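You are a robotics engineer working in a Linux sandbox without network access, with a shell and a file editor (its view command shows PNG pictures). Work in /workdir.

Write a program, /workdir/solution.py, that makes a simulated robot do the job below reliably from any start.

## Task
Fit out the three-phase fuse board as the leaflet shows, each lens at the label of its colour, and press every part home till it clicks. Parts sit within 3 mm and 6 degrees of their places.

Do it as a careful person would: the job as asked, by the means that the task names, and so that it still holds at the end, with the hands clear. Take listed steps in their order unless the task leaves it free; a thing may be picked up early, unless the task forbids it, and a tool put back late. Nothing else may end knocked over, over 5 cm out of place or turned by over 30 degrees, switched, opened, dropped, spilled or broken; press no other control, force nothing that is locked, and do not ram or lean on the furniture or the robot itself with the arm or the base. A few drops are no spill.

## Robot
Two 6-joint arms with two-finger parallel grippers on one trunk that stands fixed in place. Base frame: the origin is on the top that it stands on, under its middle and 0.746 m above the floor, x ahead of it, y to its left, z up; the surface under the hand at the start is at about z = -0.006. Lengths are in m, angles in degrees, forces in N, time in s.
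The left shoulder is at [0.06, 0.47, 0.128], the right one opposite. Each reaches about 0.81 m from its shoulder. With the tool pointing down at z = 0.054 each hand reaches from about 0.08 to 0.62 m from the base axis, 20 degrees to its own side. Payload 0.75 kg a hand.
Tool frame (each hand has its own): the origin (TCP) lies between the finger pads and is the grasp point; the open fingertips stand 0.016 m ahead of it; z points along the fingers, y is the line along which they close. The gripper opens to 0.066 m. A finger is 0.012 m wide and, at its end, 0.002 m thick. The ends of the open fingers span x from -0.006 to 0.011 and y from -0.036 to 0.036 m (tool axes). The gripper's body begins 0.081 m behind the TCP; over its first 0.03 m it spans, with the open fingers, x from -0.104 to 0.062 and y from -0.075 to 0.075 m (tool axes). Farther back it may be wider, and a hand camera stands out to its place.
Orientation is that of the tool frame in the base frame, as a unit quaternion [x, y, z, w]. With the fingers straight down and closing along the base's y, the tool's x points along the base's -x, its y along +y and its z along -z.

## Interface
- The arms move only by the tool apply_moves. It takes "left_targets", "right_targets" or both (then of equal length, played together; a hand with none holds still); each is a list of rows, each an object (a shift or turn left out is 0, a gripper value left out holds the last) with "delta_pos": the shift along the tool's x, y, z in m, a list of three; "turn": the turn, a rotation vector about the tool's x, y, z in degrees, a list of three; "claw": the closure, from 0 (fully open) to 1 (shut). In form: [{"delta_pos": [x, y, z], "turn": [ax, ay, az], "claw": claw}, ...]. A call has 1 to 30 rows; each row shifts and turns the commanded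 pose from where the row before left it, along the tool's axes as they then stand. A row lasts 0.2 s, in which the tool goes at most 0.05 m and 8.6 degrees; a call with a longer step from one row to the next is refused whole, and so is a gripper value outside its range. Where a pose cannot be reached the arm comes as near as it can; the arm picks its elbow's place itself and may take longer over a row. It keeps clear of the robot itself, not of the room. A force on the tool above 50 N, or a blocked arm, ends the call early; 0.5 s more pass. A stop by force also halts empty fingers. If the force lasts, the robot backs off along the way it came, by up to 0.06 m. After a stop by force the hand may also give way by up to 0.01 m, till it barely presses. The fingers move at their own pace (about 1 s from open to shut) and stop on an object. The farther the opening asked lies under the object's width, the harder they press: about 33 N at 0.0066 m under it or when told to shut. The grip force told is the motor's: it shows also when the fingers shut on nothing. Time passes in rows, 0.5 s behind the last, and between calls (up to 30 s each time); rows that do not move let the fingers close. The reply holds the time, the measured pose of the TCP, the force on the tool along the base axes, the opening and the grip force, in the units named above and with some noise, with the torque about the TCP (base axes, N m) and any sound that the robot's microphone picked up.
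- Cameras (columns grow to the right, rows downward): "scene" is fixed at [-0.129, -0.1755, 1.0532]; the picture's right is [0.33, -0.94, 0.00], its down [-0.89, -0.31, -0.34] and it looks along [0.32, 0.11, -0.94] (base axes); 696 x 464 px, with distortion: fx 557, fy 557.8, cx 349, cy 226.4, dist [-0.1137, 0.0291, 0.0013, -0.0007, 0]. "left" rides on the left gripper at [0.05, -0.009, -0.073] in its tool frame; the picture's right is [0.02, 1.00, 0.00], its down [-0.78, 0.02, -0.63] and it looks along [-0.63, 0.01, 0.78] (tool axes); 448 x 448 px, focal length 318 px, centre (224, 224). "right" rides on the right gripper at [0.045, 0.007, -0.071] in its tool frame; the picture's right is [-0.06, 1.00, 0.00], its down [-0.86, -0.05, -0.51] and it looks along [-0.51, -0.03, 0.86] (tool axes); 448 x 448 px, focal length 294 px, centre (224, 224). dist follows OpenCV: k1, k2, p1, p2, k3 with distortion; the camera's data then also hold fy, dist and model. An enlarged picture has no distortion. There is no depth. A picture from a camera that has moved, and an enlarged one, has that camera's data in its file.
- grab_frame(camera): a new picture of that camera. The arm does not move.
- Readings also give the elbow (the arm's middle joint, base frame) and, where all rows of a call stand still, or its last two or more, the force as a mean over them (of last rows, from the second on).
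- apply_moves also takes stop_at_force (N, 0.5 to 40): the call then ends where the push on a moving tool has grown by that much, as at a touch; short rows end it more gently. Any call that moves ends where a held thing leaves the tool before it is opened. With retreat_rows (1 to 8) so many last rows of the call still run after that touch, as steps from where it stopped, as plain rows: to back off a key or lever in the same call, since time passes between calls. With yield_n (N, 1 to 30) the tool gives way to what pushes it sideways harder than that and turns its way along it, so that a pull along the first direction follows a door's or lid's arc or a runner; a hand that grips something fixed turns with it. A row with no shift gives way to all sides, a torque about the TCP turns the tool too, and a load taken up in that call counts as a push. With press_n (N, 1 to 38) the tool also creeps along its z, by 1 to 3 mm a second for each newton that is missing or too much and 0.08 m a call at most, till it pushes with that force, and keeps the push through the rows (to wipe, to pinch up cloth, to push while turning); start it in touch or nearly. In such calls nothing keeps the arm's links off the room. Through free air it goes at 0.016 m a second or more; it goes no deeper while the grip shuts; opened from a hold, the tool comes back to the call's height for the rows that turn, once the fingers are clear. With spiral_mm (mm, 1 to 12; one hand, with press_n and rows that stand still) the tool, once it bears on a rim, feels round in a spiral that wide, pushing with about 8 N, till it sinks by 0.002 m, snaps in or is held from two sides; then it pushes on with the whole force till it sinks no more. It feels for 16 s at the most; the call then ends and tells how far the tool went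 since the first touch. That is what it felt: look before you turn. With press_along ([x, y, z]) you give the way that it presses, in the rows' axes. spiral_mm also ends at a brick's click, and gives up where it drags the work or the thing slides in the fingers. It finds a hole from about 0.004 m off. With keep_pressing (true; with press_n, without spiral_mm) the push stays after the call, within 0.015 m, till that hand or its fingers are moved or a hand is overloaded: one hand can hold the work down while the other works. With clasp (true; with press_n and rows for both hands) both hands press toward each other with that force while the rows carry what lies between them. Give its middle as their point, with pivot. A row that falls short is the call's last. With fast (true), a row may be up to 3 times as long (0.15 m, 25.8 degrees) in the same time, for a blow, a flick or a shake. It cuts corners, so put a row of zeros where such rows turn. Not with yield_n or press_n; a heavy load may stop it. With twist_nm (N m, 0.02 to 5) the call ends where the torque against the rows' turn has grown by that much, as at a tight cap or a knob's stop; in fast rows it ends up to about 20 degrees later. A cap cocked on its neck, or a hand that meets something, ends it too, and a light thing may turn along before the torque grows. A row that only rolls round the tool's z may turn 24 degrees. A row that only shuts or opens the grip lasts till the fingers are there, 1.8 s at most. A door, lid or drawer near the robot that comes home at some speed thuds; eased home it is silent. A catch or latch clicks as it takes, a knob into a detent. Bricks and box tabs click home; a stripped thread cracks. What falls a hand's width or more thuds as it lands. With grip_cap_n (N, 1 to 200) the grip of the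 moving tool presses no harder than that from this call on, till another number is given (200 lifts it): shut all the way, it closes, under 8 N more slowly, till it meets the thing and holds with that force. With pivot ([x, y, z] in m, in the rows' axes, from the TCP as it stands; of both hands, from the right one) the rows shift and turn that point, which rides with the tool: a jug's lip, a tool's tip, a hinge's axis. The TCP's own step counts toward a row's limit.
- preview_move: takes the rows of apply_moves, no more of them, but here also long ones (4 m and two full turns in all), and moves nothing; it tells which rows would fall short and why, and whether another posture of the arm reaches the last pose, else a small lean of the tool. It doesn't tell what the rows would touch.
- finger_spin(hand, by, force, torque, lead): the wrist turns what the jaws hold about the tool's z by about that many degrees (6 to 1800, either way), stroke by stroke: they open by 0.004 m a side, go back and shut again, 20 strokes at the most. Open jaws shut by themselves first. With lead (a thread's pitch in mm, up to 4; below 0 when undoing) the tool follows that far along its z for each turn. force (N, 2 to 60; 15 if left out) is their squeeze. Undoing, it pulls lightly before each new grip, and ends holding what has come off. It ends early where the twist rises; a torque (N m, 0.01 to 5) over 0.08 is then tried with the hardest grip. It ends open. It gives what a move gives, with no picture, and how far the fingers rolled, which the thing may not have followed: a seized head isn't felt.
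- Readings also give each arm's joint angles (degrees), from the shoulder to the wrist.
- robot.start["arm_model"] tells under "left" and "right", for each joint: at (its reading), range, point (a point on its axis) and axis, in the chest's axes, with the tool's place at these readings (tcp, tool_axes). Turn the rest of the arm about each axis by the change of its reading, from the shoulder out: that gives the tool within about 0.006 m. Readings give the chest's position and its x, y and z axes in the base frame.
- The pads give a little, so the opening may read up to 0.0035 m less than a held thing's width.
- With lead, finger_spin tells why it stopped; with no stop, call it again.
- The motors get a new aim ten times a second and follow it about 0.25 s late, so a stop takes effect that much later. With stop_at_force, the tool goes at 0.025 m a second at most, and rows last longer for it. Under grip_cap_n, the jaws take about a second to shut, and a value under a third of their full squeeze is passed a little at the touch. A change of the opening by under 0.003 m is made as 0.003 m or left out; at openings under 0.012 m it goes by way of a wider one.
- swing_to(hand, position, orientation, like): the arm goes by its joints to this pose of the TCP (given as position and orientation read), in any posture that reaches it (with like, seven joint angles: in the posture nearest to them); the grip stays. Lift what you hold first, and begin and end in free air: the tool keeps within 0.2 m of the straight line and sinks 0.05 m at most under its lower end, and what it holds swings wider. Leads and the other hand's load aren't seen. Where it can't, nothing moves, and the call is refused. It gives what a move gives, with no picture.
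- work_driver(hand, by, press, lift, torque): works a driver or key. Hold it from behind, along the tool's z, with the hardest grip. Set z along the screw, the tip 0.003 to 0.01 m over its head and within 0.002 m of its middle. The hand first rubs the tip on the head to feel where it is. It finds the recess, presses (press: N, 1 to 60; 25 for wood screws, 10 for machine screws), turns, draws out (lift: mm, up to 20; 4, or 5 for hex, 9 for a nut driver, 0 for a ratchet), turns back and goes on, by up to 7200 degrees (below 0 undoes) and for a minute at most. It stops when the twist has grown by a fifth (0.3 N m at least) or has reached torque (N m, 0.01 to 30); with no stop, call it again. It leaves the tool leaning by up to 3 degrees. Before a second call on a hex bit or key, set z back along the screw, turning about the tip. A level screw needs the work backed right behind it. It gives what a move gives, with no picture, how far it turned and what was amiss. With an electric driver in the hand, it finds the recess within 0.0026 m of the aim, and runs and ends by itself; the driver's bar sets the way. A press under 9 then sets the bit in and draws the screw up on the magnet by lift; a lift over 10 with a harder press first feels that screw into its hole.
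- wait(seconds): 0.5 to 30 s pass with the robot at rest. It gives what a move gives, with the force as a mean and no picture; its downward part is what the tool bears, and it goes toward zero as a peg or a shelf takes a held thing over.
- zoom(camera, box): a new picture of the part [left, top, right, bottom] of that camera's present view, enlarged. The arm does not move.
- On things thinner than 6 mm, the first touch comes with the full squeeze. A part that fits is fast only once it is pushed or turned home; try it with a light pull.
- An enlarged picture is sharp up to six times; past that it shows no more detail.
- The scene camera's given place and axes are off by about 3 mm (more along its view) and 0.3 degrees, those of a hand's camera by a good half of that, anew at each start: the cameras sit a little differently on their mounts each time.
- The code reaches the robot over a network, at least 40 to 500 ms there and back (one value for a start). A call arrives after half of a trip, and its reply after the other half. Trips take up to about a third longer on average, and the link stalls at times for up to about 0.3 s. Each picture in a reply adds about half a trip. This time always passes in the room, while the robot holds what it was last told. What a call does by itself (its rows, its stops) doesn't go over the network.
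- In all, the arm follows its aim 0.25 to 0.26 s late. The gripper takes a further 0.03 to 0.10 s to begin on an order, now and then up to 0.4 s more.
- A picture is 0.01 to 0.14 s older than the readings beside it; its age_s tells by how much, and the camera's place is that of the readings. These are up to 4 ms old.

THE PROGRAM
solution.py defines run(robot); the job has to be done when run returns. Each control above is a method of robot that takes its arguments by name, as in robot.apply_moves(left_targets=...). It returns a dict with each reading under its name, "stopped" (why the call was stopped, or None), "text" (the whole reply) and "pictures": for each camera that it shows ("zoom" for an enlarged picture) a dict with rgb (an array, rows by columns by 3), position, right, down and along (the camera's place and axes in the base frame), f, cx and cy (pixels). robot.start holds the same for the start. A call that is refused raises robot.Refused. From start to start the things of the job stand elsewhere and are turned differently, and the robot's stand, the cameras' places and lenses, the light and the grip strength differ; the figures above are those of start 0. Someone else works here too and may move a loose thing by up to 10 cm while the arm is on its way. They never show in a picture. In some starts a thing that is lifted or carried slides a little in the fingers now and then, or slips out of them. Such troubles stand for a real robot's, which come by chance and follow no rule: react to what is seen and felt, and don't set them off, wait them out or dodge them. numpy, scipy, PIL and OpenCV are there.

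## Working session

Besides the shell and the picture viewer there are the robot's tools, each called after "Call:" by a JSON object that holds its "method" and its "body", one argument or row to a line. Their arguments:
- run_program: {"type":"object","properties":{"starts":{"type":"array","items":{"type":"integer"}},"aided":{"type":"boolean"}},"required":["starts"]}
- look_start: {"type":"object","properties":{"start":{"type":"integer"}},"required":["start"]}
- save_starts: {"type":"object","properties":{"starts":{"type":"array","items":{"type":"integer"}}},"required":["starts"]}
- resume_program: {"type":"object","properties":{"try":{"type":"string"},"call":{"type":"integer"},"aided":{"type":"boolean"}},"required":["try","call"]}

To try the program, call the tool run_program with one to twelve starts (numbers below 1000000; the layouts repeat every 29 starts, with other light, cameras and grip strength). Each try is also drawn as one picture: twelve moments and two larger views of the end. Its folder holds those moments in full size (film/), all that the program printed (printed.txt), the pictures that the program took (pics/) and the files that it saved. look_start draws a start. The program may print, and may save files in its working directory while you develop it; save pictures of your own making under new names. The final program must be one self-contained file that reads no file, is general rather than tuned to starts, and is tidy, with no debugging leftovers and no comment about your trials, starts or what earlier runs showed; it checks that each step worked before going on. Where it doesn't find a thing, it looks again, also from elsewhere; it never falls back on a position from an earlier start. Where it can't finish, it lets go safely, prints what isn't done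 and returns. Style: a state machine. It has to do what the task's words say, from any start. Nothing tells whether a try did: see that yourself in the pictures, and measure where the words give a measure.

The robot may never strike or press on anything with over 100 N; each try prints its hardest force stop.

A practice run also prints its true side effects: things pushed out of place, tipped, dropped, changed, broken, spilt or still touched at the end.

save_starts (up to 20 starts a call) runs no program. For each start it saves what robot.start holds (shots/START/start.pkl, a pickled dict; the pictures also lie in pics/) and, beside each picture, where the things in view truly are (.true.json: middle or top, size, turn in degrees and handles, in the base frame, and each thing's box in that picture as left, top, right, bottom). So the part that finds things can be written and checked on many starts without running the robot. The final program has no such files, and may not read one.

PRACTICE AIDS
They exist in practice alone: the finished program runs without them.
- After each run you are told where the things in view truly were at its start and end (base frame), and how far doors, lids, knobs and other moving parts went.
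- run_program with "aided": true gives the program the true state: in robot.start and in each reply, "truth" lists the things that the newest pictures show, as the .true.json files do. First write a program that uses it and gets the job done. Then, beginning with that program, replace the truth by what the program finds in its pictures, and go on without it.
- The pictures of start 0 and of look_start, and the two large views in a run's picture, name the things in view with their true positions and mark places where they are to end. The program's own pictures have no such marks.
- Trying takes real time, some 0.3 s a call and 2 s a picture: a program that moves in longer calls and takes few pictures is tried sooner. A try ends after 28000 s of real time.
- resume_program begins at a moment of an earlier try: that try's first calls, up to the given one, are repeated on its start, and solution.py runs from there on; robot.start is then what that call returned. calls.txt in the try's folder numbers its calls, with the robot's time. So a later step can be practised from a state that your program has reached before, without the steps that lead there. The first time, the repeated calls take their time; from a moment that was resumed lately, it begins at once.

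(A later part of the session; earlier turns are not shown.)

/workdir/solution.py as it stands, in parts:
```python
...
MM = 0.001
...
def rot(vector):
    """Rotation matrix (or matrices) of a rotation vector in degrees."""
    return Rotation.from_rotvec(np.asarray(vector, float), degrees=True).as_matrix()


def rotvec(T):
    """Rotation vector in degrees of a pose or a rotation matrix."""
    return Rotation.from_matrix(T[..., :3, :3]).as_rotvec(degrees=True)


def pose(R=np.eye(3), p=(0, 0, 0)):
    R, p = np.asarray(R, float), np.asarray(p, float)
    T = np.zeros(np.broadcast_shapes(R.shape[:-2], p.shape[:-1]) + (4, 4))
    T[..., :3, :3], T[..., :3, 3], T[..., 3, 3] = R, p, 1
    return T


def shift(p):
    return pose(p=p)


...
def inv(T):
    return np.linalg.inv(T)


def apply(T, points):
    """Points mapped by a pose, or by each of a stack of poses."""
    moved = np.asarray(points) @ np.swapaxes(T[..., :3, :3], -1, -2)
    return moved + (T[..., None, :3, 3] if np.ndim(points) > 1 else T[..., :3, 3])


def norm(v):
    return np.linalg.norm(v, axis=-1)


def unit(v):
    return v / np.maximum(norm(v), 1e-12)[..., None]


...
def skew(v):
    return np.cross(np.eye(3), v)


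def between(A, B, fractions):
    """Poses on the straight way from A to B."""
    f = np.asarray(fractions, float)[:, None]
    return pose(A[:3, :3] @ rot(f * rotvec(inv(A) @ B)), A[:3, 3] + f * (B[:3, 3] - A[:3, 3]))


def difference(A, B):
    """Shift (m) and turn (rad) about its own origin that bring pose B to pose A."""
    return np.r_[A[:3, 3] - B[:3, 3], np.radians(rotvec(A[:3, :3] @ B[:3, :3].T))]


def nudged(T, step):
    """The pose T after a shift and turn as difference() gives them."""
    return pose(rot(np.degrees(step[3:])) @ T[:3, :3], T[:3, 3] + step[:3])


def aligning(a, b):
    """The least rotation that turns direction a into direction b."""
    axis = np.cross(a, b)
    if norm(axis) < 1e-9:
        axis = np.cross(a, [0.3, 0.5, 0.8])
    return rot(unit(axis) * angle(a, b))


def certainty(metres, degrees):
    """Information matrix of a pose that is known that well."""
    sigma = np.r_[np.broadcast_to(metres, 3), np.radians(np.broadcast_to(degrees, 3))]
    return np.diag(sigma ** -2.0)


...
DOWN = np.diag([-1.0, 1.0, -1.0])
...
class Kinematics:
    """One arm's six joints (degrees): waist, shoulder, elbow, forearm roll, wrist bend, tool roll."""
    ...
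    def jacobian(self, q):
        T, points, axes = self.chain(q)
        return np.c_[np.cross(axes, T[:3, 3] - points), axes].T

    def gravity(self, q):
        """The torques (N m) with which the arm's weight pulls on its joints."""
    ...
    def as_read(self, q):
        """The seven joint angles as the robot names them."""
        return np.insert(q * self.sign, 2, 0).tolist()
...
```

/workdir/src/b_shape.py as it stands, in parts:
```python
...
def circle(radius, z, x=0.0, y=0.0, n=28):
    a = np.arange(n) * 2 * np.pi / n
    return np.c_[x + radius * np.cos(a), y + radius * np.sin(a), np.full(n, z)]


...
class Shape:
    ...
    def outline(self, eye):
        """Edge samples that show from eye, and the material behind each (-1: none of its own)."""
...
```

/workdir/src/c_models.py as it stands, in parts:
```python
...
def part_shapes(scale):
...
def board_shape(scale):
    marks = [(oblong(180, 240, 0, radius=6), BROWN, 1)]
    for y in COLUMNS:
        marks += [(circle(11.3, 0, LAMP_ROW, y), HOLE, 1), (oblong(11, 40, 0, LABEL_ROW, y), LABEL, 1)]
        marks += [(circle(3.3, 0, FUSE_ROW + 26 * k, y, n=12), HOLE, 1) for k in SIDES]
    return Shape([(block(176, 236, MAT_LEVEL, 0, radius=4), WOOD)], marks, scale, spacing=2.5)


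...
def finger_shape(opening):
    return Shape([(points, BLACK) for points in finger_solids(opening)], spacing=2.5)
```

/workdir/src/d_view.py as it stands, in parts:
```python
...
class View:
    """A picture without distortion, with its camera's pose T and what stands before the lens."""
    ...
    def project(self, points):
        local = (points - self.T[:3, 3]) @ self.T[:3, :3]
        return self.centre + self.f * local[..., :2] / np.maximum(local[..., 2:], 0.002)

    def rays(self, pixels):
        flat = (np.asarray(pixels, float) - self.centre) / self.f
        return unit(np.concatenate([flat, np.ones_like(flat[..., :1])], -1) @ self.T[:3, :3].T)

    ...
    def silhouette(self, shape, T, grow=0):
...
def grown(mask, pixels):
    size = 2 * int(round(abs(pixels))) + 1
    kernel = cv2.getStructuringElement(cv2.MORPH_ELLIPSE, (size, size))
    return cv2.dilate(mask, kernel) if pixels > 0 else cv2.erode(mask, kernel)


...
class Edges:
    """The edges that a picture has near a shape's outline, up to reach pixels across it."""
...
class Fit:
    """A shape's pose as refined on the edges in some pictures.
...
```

```bash
cd /workdir
cat >> src/d_view.py <<'EOF'


BEARINGS = 16


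def edge_maps(rgb, spread):
    """For each bearing, how near each pixel is to an edge across which it gets darker that way."""
    rgb = np.sqrt(rgb + 10)
    gx, gy = (cv2.Sobel(rgb, cv2.CV_32F, *order, scale=0.125) for order in ((1, 0), (0, 1)))
    strongest = (gx ** 2 + gy ** 2).argmax(2)[..., None]
    pale = rgb.min(2)
    gx, gy = (np.take_along_axis(g, strongest, 2)[..., 0] for g in (gx, gy))
    sense = np.where(gx * cv2.Sobel(pale, cv2.CV_32F, 1, 0) + gy * cv2.Sobel(pale, cv2.CV_32F, 0, 1) > 0, -1, 1)
    size = np.hypot(gx, gy) + 1e-6
    crest = (size / cv2.dilate(size, np.ones((3, 3), np.uint8))) ** 2
    weight = np.clip((size - 0.06) / 0.25, 0, 1) * crest
    maps = []
    for a in np.arange(BEARINGS) * 2 * np.pi / BEARINGS:
        match = (weight * np.maximum(sense * (gx * np.cos(a) + gy * np.sin(a)) / size, 0) ** 6).astype(np.float32)
        maps.append(cv2.blur(grown(match, spread), (3, 3)))
    return np.array(maps)


def bearing(across):
    return np.round(np.arctan2(across[..., 1], across[..., 0]) * BEARINGS / 2 / np.pi).astype(int) % BEARINGS


def coarse_poses(shape, T, view, covered, shift_px, turn_deg, zoom=0.0, count=3):
    """Poses near T, shifted, turned and scaled in the picture, at which the outline meets most edges."""
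    edges = Edges(shape, T, view, covered, 0)
    if edges.count < 10:
        return [T]
    k = min(1.0, 16 / shift_px)
    maps = edge_maps(cv2.resize(view.rgb, None, fx=k, fy=k, interpolation=cv2.INTER_AREA), 1)
    maps = np.maximum(maps, np.roll(maps, BEARINGS // 2, 0))
    reach, pad = int(shift_px * k), 80
    windows = np.lib.stride_tricks.sliding_window_view(
        np.pad(maps, ((0, 0), (pad, pad), (pad, pad))), (2 * reach + 1,) * 2, (1, 2))
    middle = edges.pixels.mean(0)
    arms = (edges.pixels - middle) @ [1, 1j]
    step = 3 / (k * np.abs(arms).max())
    turns, sizes = (step * np.arange(-n, n + 1) for n in np.round(np.array([np.radians(turn_deg), zoom]) / step))
    found = []
    for a, size in itertools.product(turns, np.exp(sizes)):
        spots = (arms * size * np.exp(1j * a) + middle @ [1, 1j] + 0.5 + 0.5j) * k + (pad - reach) * (1 + 1j)
        score = np.tensordot(edges.length, windows[bearing(edges.across), spots.imag.astype(int), spots.real.astype(int)], 1)
        v, u = np.unravel_index(score.argmax(), score.shape)
        found.append((score[v, u], a, size, (u - reach) / k, (v - reach) / k))
    eye, ray = view.T[:3, 3], view.rays(middle)
    distance = norm(apply(T, edges.points) - eye).mean()
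    return [pose(aligning(ray, view.rays(middle + (u, v))) @ rot(np.degrees(a) * ray), eye)
            @ shift(ray * distance * (1 / size - 1) - eye) @ T for _, a, size, u, v in sorted(found)[::-1][:count]]
EOF
cat > src/f_arm.py <<'EOF'


# ---------------------------------------------------------------- an arm

WIDEST = 0.066
SAG = np.array([0, 0.148, 0.14, 0.6, 0.45, 0])          # degrees per N m of weight
STICK = np.array([0.33, 0.12, 0.11, 0.13, 0.11, 0.27])  # degrees by which friction holds a joint back
STICK_LOADED = np.array([0, 0.083, 0.08, 0, 0, 0])      # more of that per N m of weight


class Arm:
    """Moves one arm to true poses, allowing for its joints' play, sag and friction.

    errors holds the joints' offsets (degrees), the shift of the arm's foot (m) and the shift (m)
    and turn (rad) of the camera on the hand. The calibration keeps it up to date.
    """

    def __init__(self, robot, side):
        self.robot, self.side = robot, side
        model, chest = robot.start["arm_model"][side], np.array(robot.start["chest position"])
        self.kin = Kinematics(model, chest)
        tool = pose(Rotation.from_matrix(np.transpose(model["tool_axes"])).as_matrix(), model["tcp"] + chest)
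        self.mount = inv(tool) @ View(robot.start["pictures"][side]).T
        self.errors = np.zeros(15)
        self.sounds = []
        self.read(robot.start)
        self.aim, self.aim_known = self.q.copy(), False

    def read(self, reply):
        self.reply = reply
        axes = Rotation.from_quat(reply[self.side + "_orientation"]).as_matrix()
        self.q = self.kin.joints(pose(axes, reply[self.side + "_position"]))[0]
        self.force = np.array(reply[self.side + "_force"])
        self.opening = reply[self.side + "_opening"]

    def true_pose(self, q, errors=None):
        errors = self.errors if errors is None else errors
        return shift(errors[6:9]) @ self.kin.tool(q + errors[:6])

    def camera_pose(self, q, errors=None):
        errors = self.errors if errors is None else errors
        return self.true_pose(q, errors) @ nudged(self.mount, errors[9:])

    @property
    def T(self):
        return self.true_pose(self.q)

    def joints(self, T):
        """The readings at which the tool truly stands at T, and their room in degrees."""
        q, room = self.kin.joints(shift(-self.errors[6:9]) @ T)
        q = q - self.errors[:6]
        return q, np.minimum(room, np.minimum(q - self.kin.limits[:, 0], self.kin.limits[:, 1] - q).min(-1))

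    def lag(self, q, way):
        """How far the joints rest from their aims after going that way (-1 to 1 each)."""
        weight = self.kin.gravity(q)
        return SAG * weight - way * (STICK + STICK_LOADED * np.abs(weight))

    def send(self, aims, opening=None, rest=0, **options):
        """Aims the joints at each of these in turn, a row each; returns whether all rows ran."""
        poses = self.kin.tool([self.aim] + list(aims))
        limit = 3 if options.get("fast") else 1
        rows = []
        for A, B in zip(poses, poses[1:]):
            n = int(max(norm(B[:3, 3] - A[:3, 3]) / 0.049, norm(rotvec(inv(A) @ B)) / 8.5) / limit) + 1
            way = between(A, B, np.linspace(0, 1, n + 1))
            rows += [{"delta_pos": D[:3, 3].tolist(), "turn": rotvec(D).tolist()} for D in inv(way[:-1]) @ way[1:]]
        rows += [{"delta_pos": [0, 0, 0]} for _ in range(rest)]
        if opening is not None:
            rows[0]["claw"] = float(np.clip(1 - opening / WIDEST, 0, 1))
        self.aim = np.array(aims[-1]) if len(aims) else self.aim
        for first in range(0, len(rows), 30):
            self.read(self.robot.apply_moves(**{self.side + "_targets": rows[first:first + 30]}, **options))
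            if self.reply["stopped"] or "out of reach" in self.reply["text"]:
                self.aim, self.aim_known = self.q - self.lag(self.q, 0), False
                return False
        return True

    def follow(self, path, **options):
        """Takes the joints through these readings, a row each."""
        path = np.asarray(path)
        way = np.tanh(np.diff(np.vstack([self.q, path]), axis=0) / 0.05)
        start = [self.q - self.lag(self.q, way[0])]
        return self.send(np.vstack([start, path - self.lag(path, way)]), **options)

    def line(self, T, pace=0.012, **options):
        """Goes straight to T, pace metres a row."""
        step = difference(T, self.T)
        n = int(max(norm(step[:3]) / pace, np.degrees(norm(step[3:])) / 7)) + 1
        return self.follow(self.joints(between(self.T, T, np.arange(1, n + 1) / n))[0], **options)

    def swing(self, q):
        """Aims the joints afresh, so that the aim is known again."""
        aim = q - self.lag(q, np.tanh((q - self.q) / 0.05))
        T = self.kin.tool(aim)
        self.read(self.robot.swing_to(hand=self.side, position=T[:3, 3].tolist(), like=self.kin.as_read(aim),
                                      orientation=Rotation.from_matrix(T[:3, :3]).as_quat().tolist()))
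        self.aim, self.aim_known = aim, not self.reply["stopped"]

    def look(self, box=None):
        """A picture from the hand's camera, or an enlarged part of one."""
        if box is None:
            view = View(self.robot.grab_frame(camera=self.side)["pictures"][self.side])
        else:
            view = View(self.robot.zoom(camera=self.side, box=[int(v) for v in box])["pictures"]["zoom"])
        self.q = self.kin.joints(view.T @ inv(self.mount))[0]
        view.arm, view.q, view.T = self, self.q, self.camera_pose(self.q)
        view.covered = view.silhouette(finger_shape(self.opening), self.T, view.f / 40)
        return view


class Calibration:
    """Estimates the board's place and size together with the arms' errors (a Kalman filter)."""

    ARM_SPREAD = np.r_[0.5, 0.5, 0.6, 2.5, 2.5, 3, [3 * MM] * 3, [1.7 * MM] * 3, [np.radians(0.2)] * 3]

    def __init__(self, arms, board, scale):
        self.arms = list(arms)
        self.state = np.r_[board[:3, 3], rotvec(board)[2], scale, np.zeros(30)]
        self.covariance = np.diag(np.r_[0.015, 0.015, 0.008, 2, 0.03, self.ARM_SPREAD, self.ARM_SPREAD] ** 2)

    @property
    def board(self):
        return pose(rot(self.state[3] * Z), self.state[:3])

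    @property
    def scale(self):
        return self.state[4]

    def errors(self, state, arm):
        first = 5 + 15 * self.arms.index(arm)
        return state[first:first + 15]

    def learn(self, view, fit, scale):
        """Takes in a fit of the board, made at that scale; returns whether it was credible."""
        arm, seen = view.arm, inv(view.T) @ fit.T

        def mismatch(state):
            found = pose(seen[:3, :3], seen[:3, 3] * state[4] / scale)
            return difference(arm.camera_pose(view.q, self.errors(state, arm)) @ found,
                              pose(rot(state[3] * Z), state[:3]))

        lever = np.eye(6)
        lever[:3, 3:] = -skew(fit.T[:3, 3] - view.T[:3, 3])
        noise = inv(fit.information / 2 + certainty(0.1, 30)) + lever @ inv(certainty(1.1 * MM, 0.25)) @ lever.T
        miss = mismatch(self.state)
        slopes = np.array([(mismatch(self.state + 1e-5 * e) - miss) / 1e-5 for e in np.eye(len(self.state))]).T
        weight = inv(slopes @ self.covariance @ slopes.T + noise)
        self.surprise = miss @ weight @ miss
        if self.surprise > 50:
            return False
        gain = self.covariance @ slopes.T @ weight
        self.state = self.state - gain @ miss
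        self.covariance = self.covariance - gain @ slopes @ self.covariance
        for each in self.arms:
            each.errors = self.errors(self.state, each)
        return True
EOF
cat > exp/common.py <<'EOF'
import pickle, time
np.set_printoptions(precision=2,suppress=True,linewidth=200)
KIND={'porcelain fuse base':'base','panel lamp body':'lamp','porcelain fuse carrier':'carrier','lamp lens':'lens'}
NP=[0]
def show(view,items,tag=''):
    im=np.ascontiguousarray(np.clip(view.rgb,0,255).astype(np.uint8)[...,::-1])
    for shape,T in items:
        idx,_=shape.outline(apply(inv(T),view.T[:3,3]))
        W=apply(T,shape.point[idx]); W=W[(W-view.T[:3,3])@view.T[:3,2]>0.01]
        for u,v in view.project(W):
            if abs(u)<5000 and abs(v)<5000: cv2.circle(im,(int(u*8),int(v*8)),5,(255,0,255),-1,cv2.LINE_AA,3)
    cv2.imwrite(f'v{NP[0]:03d}_{tag}.png',im); NP[0]+=1
class Spy:
    def __init__(s,r): s.r=r; s.start=r.start; s.Refused=r.Refused; s.n=0; s.truth=r.start.get('truth')
    def __getattr__(s,name):
        def call(**kw):
            s.n+=1; r=getattr(s.r,name)(**kw); s.truth=r.get('truth')
            x=[l for l in r['text'].split('\n') if not l.startswith(('left_','right_','chest','clock','left joints','right joints','taken')) and 'times; it has' not in l]
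            if x or r['stopped']: print('   [',s.n,name,r['stopped'],x,']')
            return r
        return call
class Lab:
    def __init__(s,robot):
        s.robot=robot=Spy(robot); s.L=Arm(robot,'left'); s.R=Arm(robot,'right')
        b=[t for t in robot.start['truth'] if 'three' in t['name']][0]; s.s=[t for t in robot.start['truth'] if 'kit' in t['name']][0]['size'][0]/0.76
        s.cal=Calibration([s.L,s.R],pose(rot([0,0,b['yaw']+90]),[*b['centre'][:2],b['centre'][2]+0.02]),s.s)
        s.board=board_shape(s.s); s.shapes=part_shapes(s.s); s.tr=robot.start['truth']
        for a in (s.L,s.R): s.park(a)
    def park(s,a): a.swing(a.joints(pose(DOWN,[0.25,a.kin.shoulder[1],0.22]))[0])
    def calibrate(s,a):
        sg=np.sign(a.kin.shoulder[1])
        for k,(yaw,d) in enumerate(((0,0.2),(70,0.11),(-70,0.14))):
            P=apply(s.cal.board,np.array([0,sg*0.02,0])); az=np.degrees(np.arctan2(P[1]-sg*0.47,P[0]-0.06))
            for lean in range(0,50,5):
                R=rot(az*Z)@rot(-lean*Y)@rot(yaw*Z)@DOWN; T=pose(R,P-R@unit(np.array([-0.5,0,0.86]))*d); q,room=a.joints(T)
                if room>8: break
            a.swing(q); a.send([],rest=1); v=a.look()
            f=max((Fit(s.board,T,[v],certainty(0.02,4),(12,6,3)) for T in coarse_poses(s.board,s.cal.board,v,v.covered,45 if k==0 else 20,6 if k==0 else 2)),key=lambda f:f.support)
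            ok=s.cal.learn(v,f,s.s); print('cal',a.side,round(f.support,2),ok,round(s.cal.surprise,1),s.cal.state[:3]/MM,s.cal.state[3].round(2),round(s.cal.scale/s.s,4),a.errors[:6])
    def near(s,kind,p):
        return min((t for t in s.tr if KIND.get(t['name'])==kind),key=lambda t:norm(np.array(t['centre'][:2])-p))
    def fitpart(s,a,kind,T,wide=True,tilt=3):
        v=a.look(); sh=s.shapes[kind]
        f=max((Fit(sh,C,[v],certainty(0.005,[tilt,tilt,5]),(12,6,3),expected=T) for C in coarse_poses(sh,T,v,v.covered,32,6 if kind in('base','carrier') else 0,0.05)),key=lambda f:f.support)
        d=difference(f.T,T); print('fit',kind,round(f.support,2),d[:3]/MM,np.degrees(d[3:])); return v,f
    def settle(s,a,T,n=3):
        for k in range(n):
            d=difference(T,a.T)
            if norm(d[:3])<0.7*MM: break
            a.line(T,rest=1)
        d=difference(T,a.T); print('settle',k,d[:3]/MM,np.degrees(d[3:]))
    def pick(s,a,kind,T,G,width,tilt=3):
        """G: tool in part frame"""
        pre=T@G@shift([0,0,-0.05]); a.swing(a.joints(shift([0,0,0.07])@pre)[0]); a.line(pre,opening=min(WIDEST,width+0.02),rest=1)
        v,f=s.fitpart(a,kind,T,tilt=tilt); T=f.T; show(v,[(s.shapes[kind],T)],'pre')
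        a.line(T@G@shift([0,0,-0.02]),rest=0); a.line(T@G,0.006,rest=1); s.settle(a,T@G)
        v,f=s.fitpart(a,kind,T,tilt=tilt); T=f.T; s.settle(a,T@G)
        a.send([],opening=0,rest=3); print('opening',a.opening/MM,width/MM,a.reply[a.side+'_gripper_force'])
        H=inv(a.T)@T
        a.line(shift([0,0,0.11])@a.T,0.015,rest=1); print('opening',a.opening/MM)
        v,f=s.fitpart(a,kind,a.T@H); show(v,[(s.shapes[kind],f.T)],'held')
        return inv(a.T)@f.T
    def measure(s,a,kind,H,seat,others=()):
        v=a.look(); sh=s.shapes[kind]
        fp=Fit(sh,a.T@H,[v],certainty(0.003,3),(10,5,3))
        cov=v.covered|v.silhouette(sh,fp.T,5)
        for k,S in others: cov|=v.silhouette(s.shapes[k],s.cal.board@S,8)
        fb=max((Fit(s.board,C,[v],certainty(0.003,0.5),(10,5,3),[cov],s.cal.board) for C in coarse_poses(s.board,s.cal.board,v,cov,16,1)),key=lambda f:f.support)
        rel=inv(fb.T@seat)@fp.T; d=difference(fb.T,s.cal.board)
        print('meas sup',round(fp.support,2),round(fb.support,2),round(fb.seen),'board',d[:3]/MM,np.degrees(d[3:]),'REL',rel[:3,3]/MM,rotvec(rel),'F',a.force)
        show(v,[(sh,fp.T),(s.board,fb.T)]+[(s.shapes[k],fb.T@S) for k,S in others],'meas')
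        return inv(a.T)@fp.T,fb.T@seat
EOF
cat > exp/e5.py <<'EOF'
def run(robot):
    lab=Lab(robot); s=lab.s; done=[]
    def insert(a,kind,H,seat,depth,off=(0,0),spiral=None):
        S=lab.cal.board@seat
        a.swing(a.joints(S@shift([0,0,0.07])@inv(H))[0]); a.line(S@shift([0,0,depth+0.008])@inv(H),rest=1)
        for k in range(2):
            H,S=lab.measure(a,kind,H,seat,done); lab.settle(a,S@shift([*off,depth+0.003])@inv(H),4)
        H,S=lab.measure(a,kind,H,seat,done)
        def rel(): r=inv(S)@a.T@H; print('   rel',r[:3,3]/MM,rotvec(r),a.force,a.opening)
        if spiral is None:
            for k in range(8):
                J=a.kin.jacobian(a.q); a.send([a.aim+np.degrees(np.linalg.solve(J,[0,0,-0.003 if k<5 else -0.008,0,0,0]))],rest=1); rel()
            H,S=lab.measure(a,kind,H,seat,done)
            a.send([],rest=10,press_n=30); rel()
        else:
            a.send([],rest=10,press_n=30,spiral_mm=spiral); rel()
        H,S=lab.measure(a,kind,H,seat,done)
        a.send([],opening=a.opening+0.014,rest=3); rel()
        a.aim=a.q-a.lag(a.q,np.array([0,1,0,0,0,0])); T=shift([0,0,0.08])@a.T; a.line(T,rest=1); print('up',difference(a.T,T)[:3]/MM)
        done.append((kind,seat)); v=a.look(); show(v,[(lab.shapes[kind],S)],'after')
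        print([t for t in lab.robot.truth if KIND.get(t['name'])==kind and norm(np.array(t['centre'][:2])-S[:2,3])<0.03],S[:3,3]/MM)
    a=lab.L; lab.calibrate(a)
    def start(kind,p,yaw=None):
        t=lab.near(kind,p); R=rot([0,0,t['yaw']+90 if yaw is None else yaw]); return pose(R,t['centre']-R@lab.shapes[kind].middle)
    def grasp(z,R=DOWN): return pose(R,[0,0,z*s*MM])@shift([-0.0027,0,-0.017])
    H=lab.pick(a,'base',start('base',[0.384,0.083]),grasp(10),0.036*s)
    insert(a,'base',H,shift(np.array([FUSE_ROW,72,0])*s*MM),0.009*s)
    H=lab.pick(a,'carrier',start('carrier',[0.276,0.078]),grasp(13.5),0.018*s)
    insert(a,'carrier',H,shift(np.array([FUSE_ROW,72,24])*s*MM),0.013*s,(0.0015,0.002),4)
    lab.park(a); a=lab.R; lab.calibrate(a)
    H=lab.pick(a,'lamp',start('lamp',[0.448,-0.457],0),grasp(3),0.038*s,0.5)
    insert(a,'lamp',H,pose(rot(40*Z),np.array([LAMP_ROW,-72,0])*s*MM),0.024*s)
    H=lab.pick(a,'lens',start('lens',[0.283,-0.316],30),grasp(5),0.033*s,0.5)
    insert(a,'lens',H,pose(rot(40*Z),np.array([LAMP_ROW,-72,9])*s*MM),0.012*s)
    print(' '*3000)
EOF
cat src/*.py exp/common.py exp/e5.py > solution.py
```

```text
(no output)
```

Call:
{"method": "run_program", "body": {
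  "starts": [0],
  "aided": true
}}

```text
start 0: the program ran to its end; ended at 272 s after 155 calls; force stops 1, the hardest at 52 N; side effects: none; picture: runs/010_start0/film.png
truly, at the start (base frame, m): porcelain fuse base middle [0.27, 0.265, 0.016], turned 151.0 degrees; porcelain fuse base middle [0.383, 0.148, 0.023], turned -89.0 degrees; porcelain fuse base middle [0.384, 0.083, 0.023], turned -89.0 degrees; panel lamp body middle [0.441, -0.256, 0.027], turned 14.0 degrees; panel lamp body middle [0.448, -0.457, 0.027], turned 22.0 degrees; panel lamp body middle [0.196, -0.313, 0.016], turned -99.0 degrees; porcelain fuse carrier middle [0.16, -0.086, 0.009], turned 117.0 degrees; porcelain fuse carrier middle [0.269, 0.113, 0.02], turned 91.0 degrees; porcelain fuse carrier middle [0.276, 0.078, 0.026], turned -89.0 degrees; lamp lens middle [0.243, -0.378, 0.018], turned 43.0 degrees; lamp lens middle [0.254, -0.489, 0.006], turned -155.0 degrees; lamp lens middle [0.283, -0.316, 0.018], turned 94.0 degrees; three-phase fuse board middle [0.337, -0.104, 0.027], turned -89.0 degrees; fuse board kit board middle [0.337, -0.104, 0.012], turned -89.0 degrees; yellow link lead middle [0.297, -0.647, -0.001]; fuse board leaflet middle [0.584, -0.158, 0.123], turned -88.0 degrees
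truly, at the end (base frame, m): porcelain fuse base middle [0.271, 0.265, 0.016], turned 151.0 degrees; porcelain fuse base middle [0.383, 0.148, 0.023], turned -89.0 degrees; porcelain fuse base middle [0.309, -0.035, 0.055], turned -89.0 degrees; panel lamp body middle [0.441, -0.256, 0.027], turned 14.0 degrees; panel lamp body middle [0.412, -0.148, 0.069], turned 63.0 degrees; panel lamp body middle [0.196, -0.313, 0.016], turned -99.0 degrees; porcelain fuse carrier middle [0.16, -0.086, 0.009], turned 117.0 degrees; porcelain fuse carrier middle [0.269, 0.115, 0.02], turned 92.0 degrees; porcelain fuse carrier middle [0.31, -0.035, 0.077], turned -89.0 degrees; lamp lens middle [0.243, -0.378, 0.018], turned 43.0 degrees; lamp lens middle [0.298, -0.381, 0.018], turned 107.0 degrees; three-phase fuse board middle [0.338, -0.103, 0.027], turned -89.0 degrees; fuse board kit board middle [0.337, -0.104, 0.012], turned -89.0 degrees; fuse board leaflet middle [0.584, -0.158, 0.123], turned -88.0 degrees; yellow link plug middle [0.192, 0.443, -0.001], turned 68.0 degrees; yellow link lead middle [0.251, 0.388, -0.003]
```

```bash
cd /workdir; cat $(ls -d runs/* | tail -1)/printed.txt | tr -s ' ' | cut -c1-330
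```

```text
cal left 0.93 True 3.4 [ 347.23 -100.68 47.99] 0.56 1.0025 [-0.1 0.04 0.05 3.92 0.43 0.57]
cal left 0.93 True 4.9 [343.71 -97.52 48.88] 1.56 0.9911 [-0.12 0.04 0.06 3.31 0.82 -0.3 ]
cal left 0.91 True 2.7 [341.89 -97.13 48.7 ] 1.52 0.985 [-0.11 0.17 0.14 3.07 0.71 -0.24]
fit base 0.99 [ 4.4 7.45 -1.11] [0.57 0.45 0.56]
settle 0 [-0.06 -0.68 -0.01] [-0.14 -0.08 0.23]
fit base 0.98 [-0.24 -0.03 -0.33] [-0.24 -0.05 0. ]
settle 0 [ 0.04 -0.61 -0.26] [-0.41 -0.17 0.16]
opening 33.5 34.38947368421052 32.7
opening 33.5
fit base 0.87 [0.34 1.66 1.07] [-0.37 -0.18 -0.26]
meas sup 0.97 0.79 887 board [ 1.05 0.34 -1.76] [-0.14 0.61 -0.25] REL [-1.58 -0.65 18.39] [-0.04 -0.75 0.28] F [ 10.1 -20.1 1.1]
settle 3 [-0.04 0.88 2.6 ] [-0.03 -0.1 0.08]
meas sup 0.97 0.8 945 board [ 1.22 -0.29 -3.1 ] [-0.12 -0.07 0.02] REL [-0.08 -0.02 10.42] [ 0.08 0.77 -0.3 ] F [-1.3 2.7 -0.8]
settle 3 [-0.16 -0.24 1.13] [-0.2 0.06 0.04]
meas sup 0.97 0.79 946 board [ 0.81 0.38 -1.94] [-0.09 0.66 -0.27] REL [ 0.08 -0.48 8.87] [ 0.1 -0.83 0.2 ] F [ 7. -11.6 -0.9]
 rel [ 0.56 -1.33 8.37] [-0.19 -0.9 0.23] [ 9.4 -16.6 -0.2] 0.0335
 rel [ 0.5 -1.11 5.01] [ 0.04 -0.9 0.1 ] [ 9.8 -17.8 1. ] 0.0335
 rel [ 0.3 -0.53 0.71] [ 0.16 -0.78 0.17] [ 10.3 -18.8 0.1] 0.0335
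 rel [ 0.28 -0.67 0.69] [-0.19 -1.01 0.13] [ 9.5 -18.2 2. ] 0.0335
 rel [ 0.17 -0.86 0.55] [-0.42 -1. 0.12] [ 5.9 -9.5 1.2] 0.0335
 rel [ 0.07 -1. 0.44] [-0.53 -1. 0.11] [ 5.9 -9.5 8.6] 0.0335
 rel [ 0.29 -0.95 0.2 ] [-1.12 -1.33 0.27] [ 4. -7.9 13.4] 0.0335
 rel [ 0.56 -1.09 0.06] [-1.69 -1.55 0.22] [ 1.6 -3.2 17.6] 0.0335
meas sup 0.96 0.8 1006 board [ 0.87 0.06 -2.32] [ 0.07 0.58 -0.22] REL [ 0.41 -0.77 0.11] [-1.45 -1.3 0.21] F [ 1.6 -3.2 17.6]
 [ 43 apply_moves None ['heard: snap'] ]
 rel [ 0.8 -1.35 -0.74] [-1.99 -1.62 0.14] [ 0. 1.4 33.3] 0.0338
meas sup 0.94 0.81 1007 board [ 1.08 -0.38 -2.5 ] [ 0.08 0.58 -0.26] REL [ 0.19 -0.7 -0.74] [-0.12 -0.48 0.21] F [ 0. 1.4 33.3]
 rel [ 1.29 -7.38 -6.97] [-1.36 -1.16 -0. ] [ 2.1 -3.3 22.7] 0.0483
up [ -1.34 2.03 -28.48]
[{'name': 'porcelain fuse base', 'centre': [0.309, -0.036, 0.055], 'size': [0.034, 0.075, 0.032], 'yaw': -89.0, 'tilt': 0, 'foot_top_z': [0.039, 0.071]}] [314.72 -29.34 46.58]
fit carrier 0.97 [ 4.03 5.47 -0.79] [ 0.16 -0.28 0.74]
settle 0 [-0.38 -0.26 0.34] [ 0.1 -0.09 -0.04]
fit carrier 0.92 [-0.3 0.18 -0.56] [ 0.05 0.26 -0.02]
settle 0 [-0.47 0.02 -0.05] [ 0.08 0.17 -0.11]
opening 16.5 17.19473684210526 33.8
opening 16.5
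fit carrier 0.9 [-0.25 1.15 0.37] [ 0.14 -0.17 -0.09]
meas sup 0.84 0.73 659 board [ 1.79 -1.24 -2.96] [-0.11 -0.03 0.1 ] REL [-2.89 1.49 20.83] [ 0.32 -0.08 -0.18] F [ 9.9 -21.5 1.8]
settle 3 [-0.32 -0.45 2.04] [-0.06 0.01 -0.07]
meas sup 0.92 0.68 673 board [ 1.89 -1.18 -3.02] [-0.08 -0.01 0.13] REL [ 1.79 2.48 13.43] [-0.02 -0.04 -0.03] F [-8.7 18.2 -4. ]
settle 3 [0.37 0.59 0.01] [ 0.24 -0.23 0.09]
meas sup 0.89 0.7 692 board [ 1.97 -1.25 -2.89] [-0.08 -0.01 0.11] REL [ 1.04 1.3 15.24] [-0.09 0.05 -0.03] F [ 6.4 -12.2 -2.1]
 [ 70 apply_moves stopped in row 10 (left hand): it sank and bears again, or is held from two sides; the commanded pose is now the measured one ['the left tool went since the first touch: [-0.0023, 0.0016, -0.0128]', 'heard: snap', 'stopped in row 10 (left hand): it sank and bears again, or is held from two sides; the commanded 
 rel [ 0.53 -0.41 0.57] [-3.08 -1.65 -0.72] [-7.3 13.3 -4.2] 0.0167
meas sup 0.69 0.74 783 board [ 1.83 -0.95 -3.17] [-0.04 -0.15 0.02] REL [-0.75 0.69 2.08] [ 0.67 1.78 -0.29] F [-7.3 13.3 -4.2]
 rel [-1.67 1.58 2.53] [ 0.97 1.99 -0.32] [-7. 13.2 -2.3] 0.0308
up [-0.14 0.85 4.02]
[{'name': 'porcelain fuse carrier', 'centre': [0.309, -0.036, 0.077], 'size': [0.029, 0.057, 0.037], 'yaw': -89.0, 'tilt': 0, 'foot_top_z': [0.058, 0.096]}] [315.07 -30.04 68.34]
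cal right 0.91 True 4.3 [ 342.96 -100.3 47.68] 1.73 0.9905 [ 0.33 0.15 -0.05 -2.09 -2.03 -0.4 ]
cal right 0.7 True 2.1 [ 341.77 -101.46 47.76] 1.3 0.9897 [ 0.53 0.15 -0.1 -1.95 -1.65 0.25]
cal right 0.89 True 5.0 [ 342.98 -101.17 48.01] 1.37 0.9901 [ 0.63 0.16 -0.08 -2.33 -1.85 0.3 ]
fit lamp 0.89 [ 7.82 -0.89 -3.45] [0.03 0.03 0.14]
settle 1 [ 0.15 -0.51 -0.4 ] [0.19 0.02 0.14]
fit lamp 0.86 [-0.78 0.33 -0.13] [0.02 0.07 0.2 ]
settle 0 [-0.36 -0. -0.5 ] [0.23 0.05 0.35]
opening 34.8 36.3 32.5
opening 34.8
fit lamp 0.88 [ 0.15 -0.79 0.25] [-0.13 -0.14 0.01]
meas sup 0.78 0.71 727 board [-0.01 -1.62 -2.58] [-0.31 0.17 -0.25] REL [ 1.03 1.11 32.79] [-0.17 -0.2 0.26] F [0.1 1.5 3.3]
settle 3 [ 0.21 0.18 -0.09] [ 0.16 -0.08 -0.04]
meas sup 0.79 0.72 747 board [ 0.02 -1.69 -2.85] [-0.33 0.13 -0.38] REL [-0.42 0.08 26.19] [0.17 0.38 0.2 ] F [-2.1 -2.2 -4.7]
settle 0 [ 0.24 0.17 -0.25] [ 0.12 -0.4 -0.2 ]
meas sup 0.81 0.73 752 board [ 0.05 -1.69 -2.77] [-0.33 0.05 -0.34] REL [-0.47 0.08 26.04] [0.16 0.5 0.17] F [-2.1 -2.2 -4.7]
 rel [ 0.52 0.24 25.83] [0.14 0.35 0.23] [-2.3 -1.8 -1.6] 0.0348
 rel [ 2.93 -0.14 25.89] [ 0.12 -0.37 0.24] [0.3 1.1 1.1] 0.0348
 rel [ 4.26 0.04 25.83] [ 0.12 -0.74 0.25] [1.9 3. 2.2] 0.0348
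 rel [ 4.86 0.24 24.44] [ 0.08 -0.85 0.26] [0.8 1.5 3.6] 0.0348
 rel [ 4.13 0.31 21.54] [ 0.16 -0.99 0.29] [0.3 1.8 5.4] 0.0348
 rel [ 5.36 0.15 21.6 ] [ 0.18 -1.61 0.16] [ 0.5 0.5 16. ] 0.0348
 rel [ 7.68 0.61 21.41] [ 0.22 -2.84 0.34] [-0.4 -0.1 22. ] 0.0348
 rel [ 9.69 0.5 21.11] [ 0.17 -3.67 0.36] [-0.1 -0.3 30.9] 0.0348
meas sup 0.69 0.69 828 board [ 0.22 -1.58 -2.94] [-0.77 -0.01 0.27] REL [ 8. 0.18 21.07] [-0.07 -0.96 -0.31] F [-0.1 -0.3 30.9]
 rel [ 9.92 0.28 20.56] [-0.03 -1.44 -0.21] [-0.9 -0.7 34.4] 0.0348
meas sup 0.68 0.68 799 board [-0.01 -1.38 -2.64] [-0.77 0.09 0.42] REL [ 9.27 0.02 20.92] [-0.49 -0.88 -0.2 ] F [-0.9 -0.7 34.4]
 rel [ 3.48 0.54 -2.52] [-0.52 1.85 -0.17] [-2. -0.1 9.8] 0.0486
up [-1.95 -1.61 -5.13]
[{'name': 'panel lamp body', 'centre': [0.395, -0.166, 0.069], 'size': [0.036, 0.036, 0.043], 'yaw': 63.0, 'tilt': 0, 'foot_top_z': [0.048, 0.091]}] [ 394.76 -169.74 46.19]
fit lens 0.0 [0. 0. 0.] [ 0. 0. -0.]
settle 0 [ 0.04 -0.08 0.19] [ 0.21 -0.11 0.11]
fit lens 0.01 [-1.53 0.17 -0.36] [-0. -0. -0.02]
settle 2 [0.13 0.19 0.52] [-0.04 -0.06 -0.02]
opening 0.0 31.523684210526316 26.1
opening 0.0
fit lens 0.0 [0. 0. 0.] [0. 0. 0.]
meas sup 0.88 0.67 696 board [ 0.74 -1.07 -2.48] [ 0. -0.07 -0.43] REL [ 4.37 1.95 29.05] [ 0.79 -1.47 0.54] F [ 1.4 1.5 15.4]
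settle 3 [ -1.86 -3.72 -14.43] [-1.3 1.42 -0.16]
meas sup 0.91 0.7 698 board [ 0.8 -1.14 -2.51] [ 0.01 -0.11 -0.46] REL [ 4.74 2.03 28.23] [ 0.84 -2.56 -0.01] F [ 0.1 2.1 18.9]
settle 3 [ -0.64 -2.98 -13.49] [-1.12 1.06 0.15]
meas sup 0.87 0.69 676 board [ 0.85 -1.23 -2.69] [-0.02 -0.06 -0.43] REL [ 3.57 2.09 27.36] [-0.04 -1.63 -0.12] F [-4.5 -2.5 14.9]
 rel [ 4.91 2.17 27.42] [-0.08 -1.87 -0.02] [-3.4 -1.6 21.3] 0.0
 rel [ 6.4 2.14 27.4 ] [-0.12 -2.34 0. ] [-1.3 1. 22.9] 0.0
 rel [ 6.4 2.14 27.4 ] [-0.12 -2.34 0. ] [-1.8 -0.8 26.2] 0.0
 rel [ 6.5 2.17 27.33] [-0.09 -2.59 0.01] [ 0.1 0.9 31.3] 0.0
 rel [ 6.55 2.2 27.34] [-0.02 -2.74 0.01] [-1. 0.9 35. ] 0.0
 rel [ 9.4 2.22 27.44] [-0.08 -3.94 -0.05] [-0.7 1.6 41.9] 0.0
 [ 148 apply_moves stopped in row 2 (right hand): the force on the tool passed its limit at 52 N (the readings are from after the stop); the commanded pose is now the measured one ['stops so far: 1, the hardest at 52 N', 'stopped in row 2 (right hand): the force on the tool passed its limit at 52 N (the readings are from after t
 rel [12.89 1.32 28.32] [-0.21 -4.98 -0.02] [0.2 0.2 0.6] 0.0003
 [ 149 apply_moves None ['stops so far: 1, the hardest at 52 N'] ]
 rel [15. 1.26 28.01] [-0.08 -5.64 -0.11] [ 5.3 3. 11.3] 0.0
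meas sup 0.91 0.74 731 board [ 0.8 -0.87 -2.07] [ 0.13 -0.28 -0.43] REL [13.99 2.25 29.27] [-0.91 -4.58 -0.17] F [ 5.3 3. 11.3]
 [ 151 apply_moves None ['stops so far: 1, the hardest at 52 N'] ]
 rel [23.63 2.95 28.75] [-0.78 -7.98 -0.21] [-0.4 -1.4 33.3] 0.0
meas sup 0.95 0.77 746 board [ 0.88 -0.7 -2.4 ] [ 0.03 -0.08 -0.24] REL [22.05 2.84 30.3 ] [-1.54 -7.42 -0.55] F [-0.4 -1.4 33.3]
 [ 153 apply_moves None ['stops so far: 1, the hardest at 52 N'] ]
 rel [23.29 -2.09 30.54] [-1.77 -7.8 -1.07] [-1.1 -2.4 31.4] 0.0135
 [ 154 apply_moves None ['stops so far: 1, the hardest at 52 N'] ]
up [ -7.03 -0.75 -32.6 ]
[] [ 394.87 -169.67 54.25]
 
```

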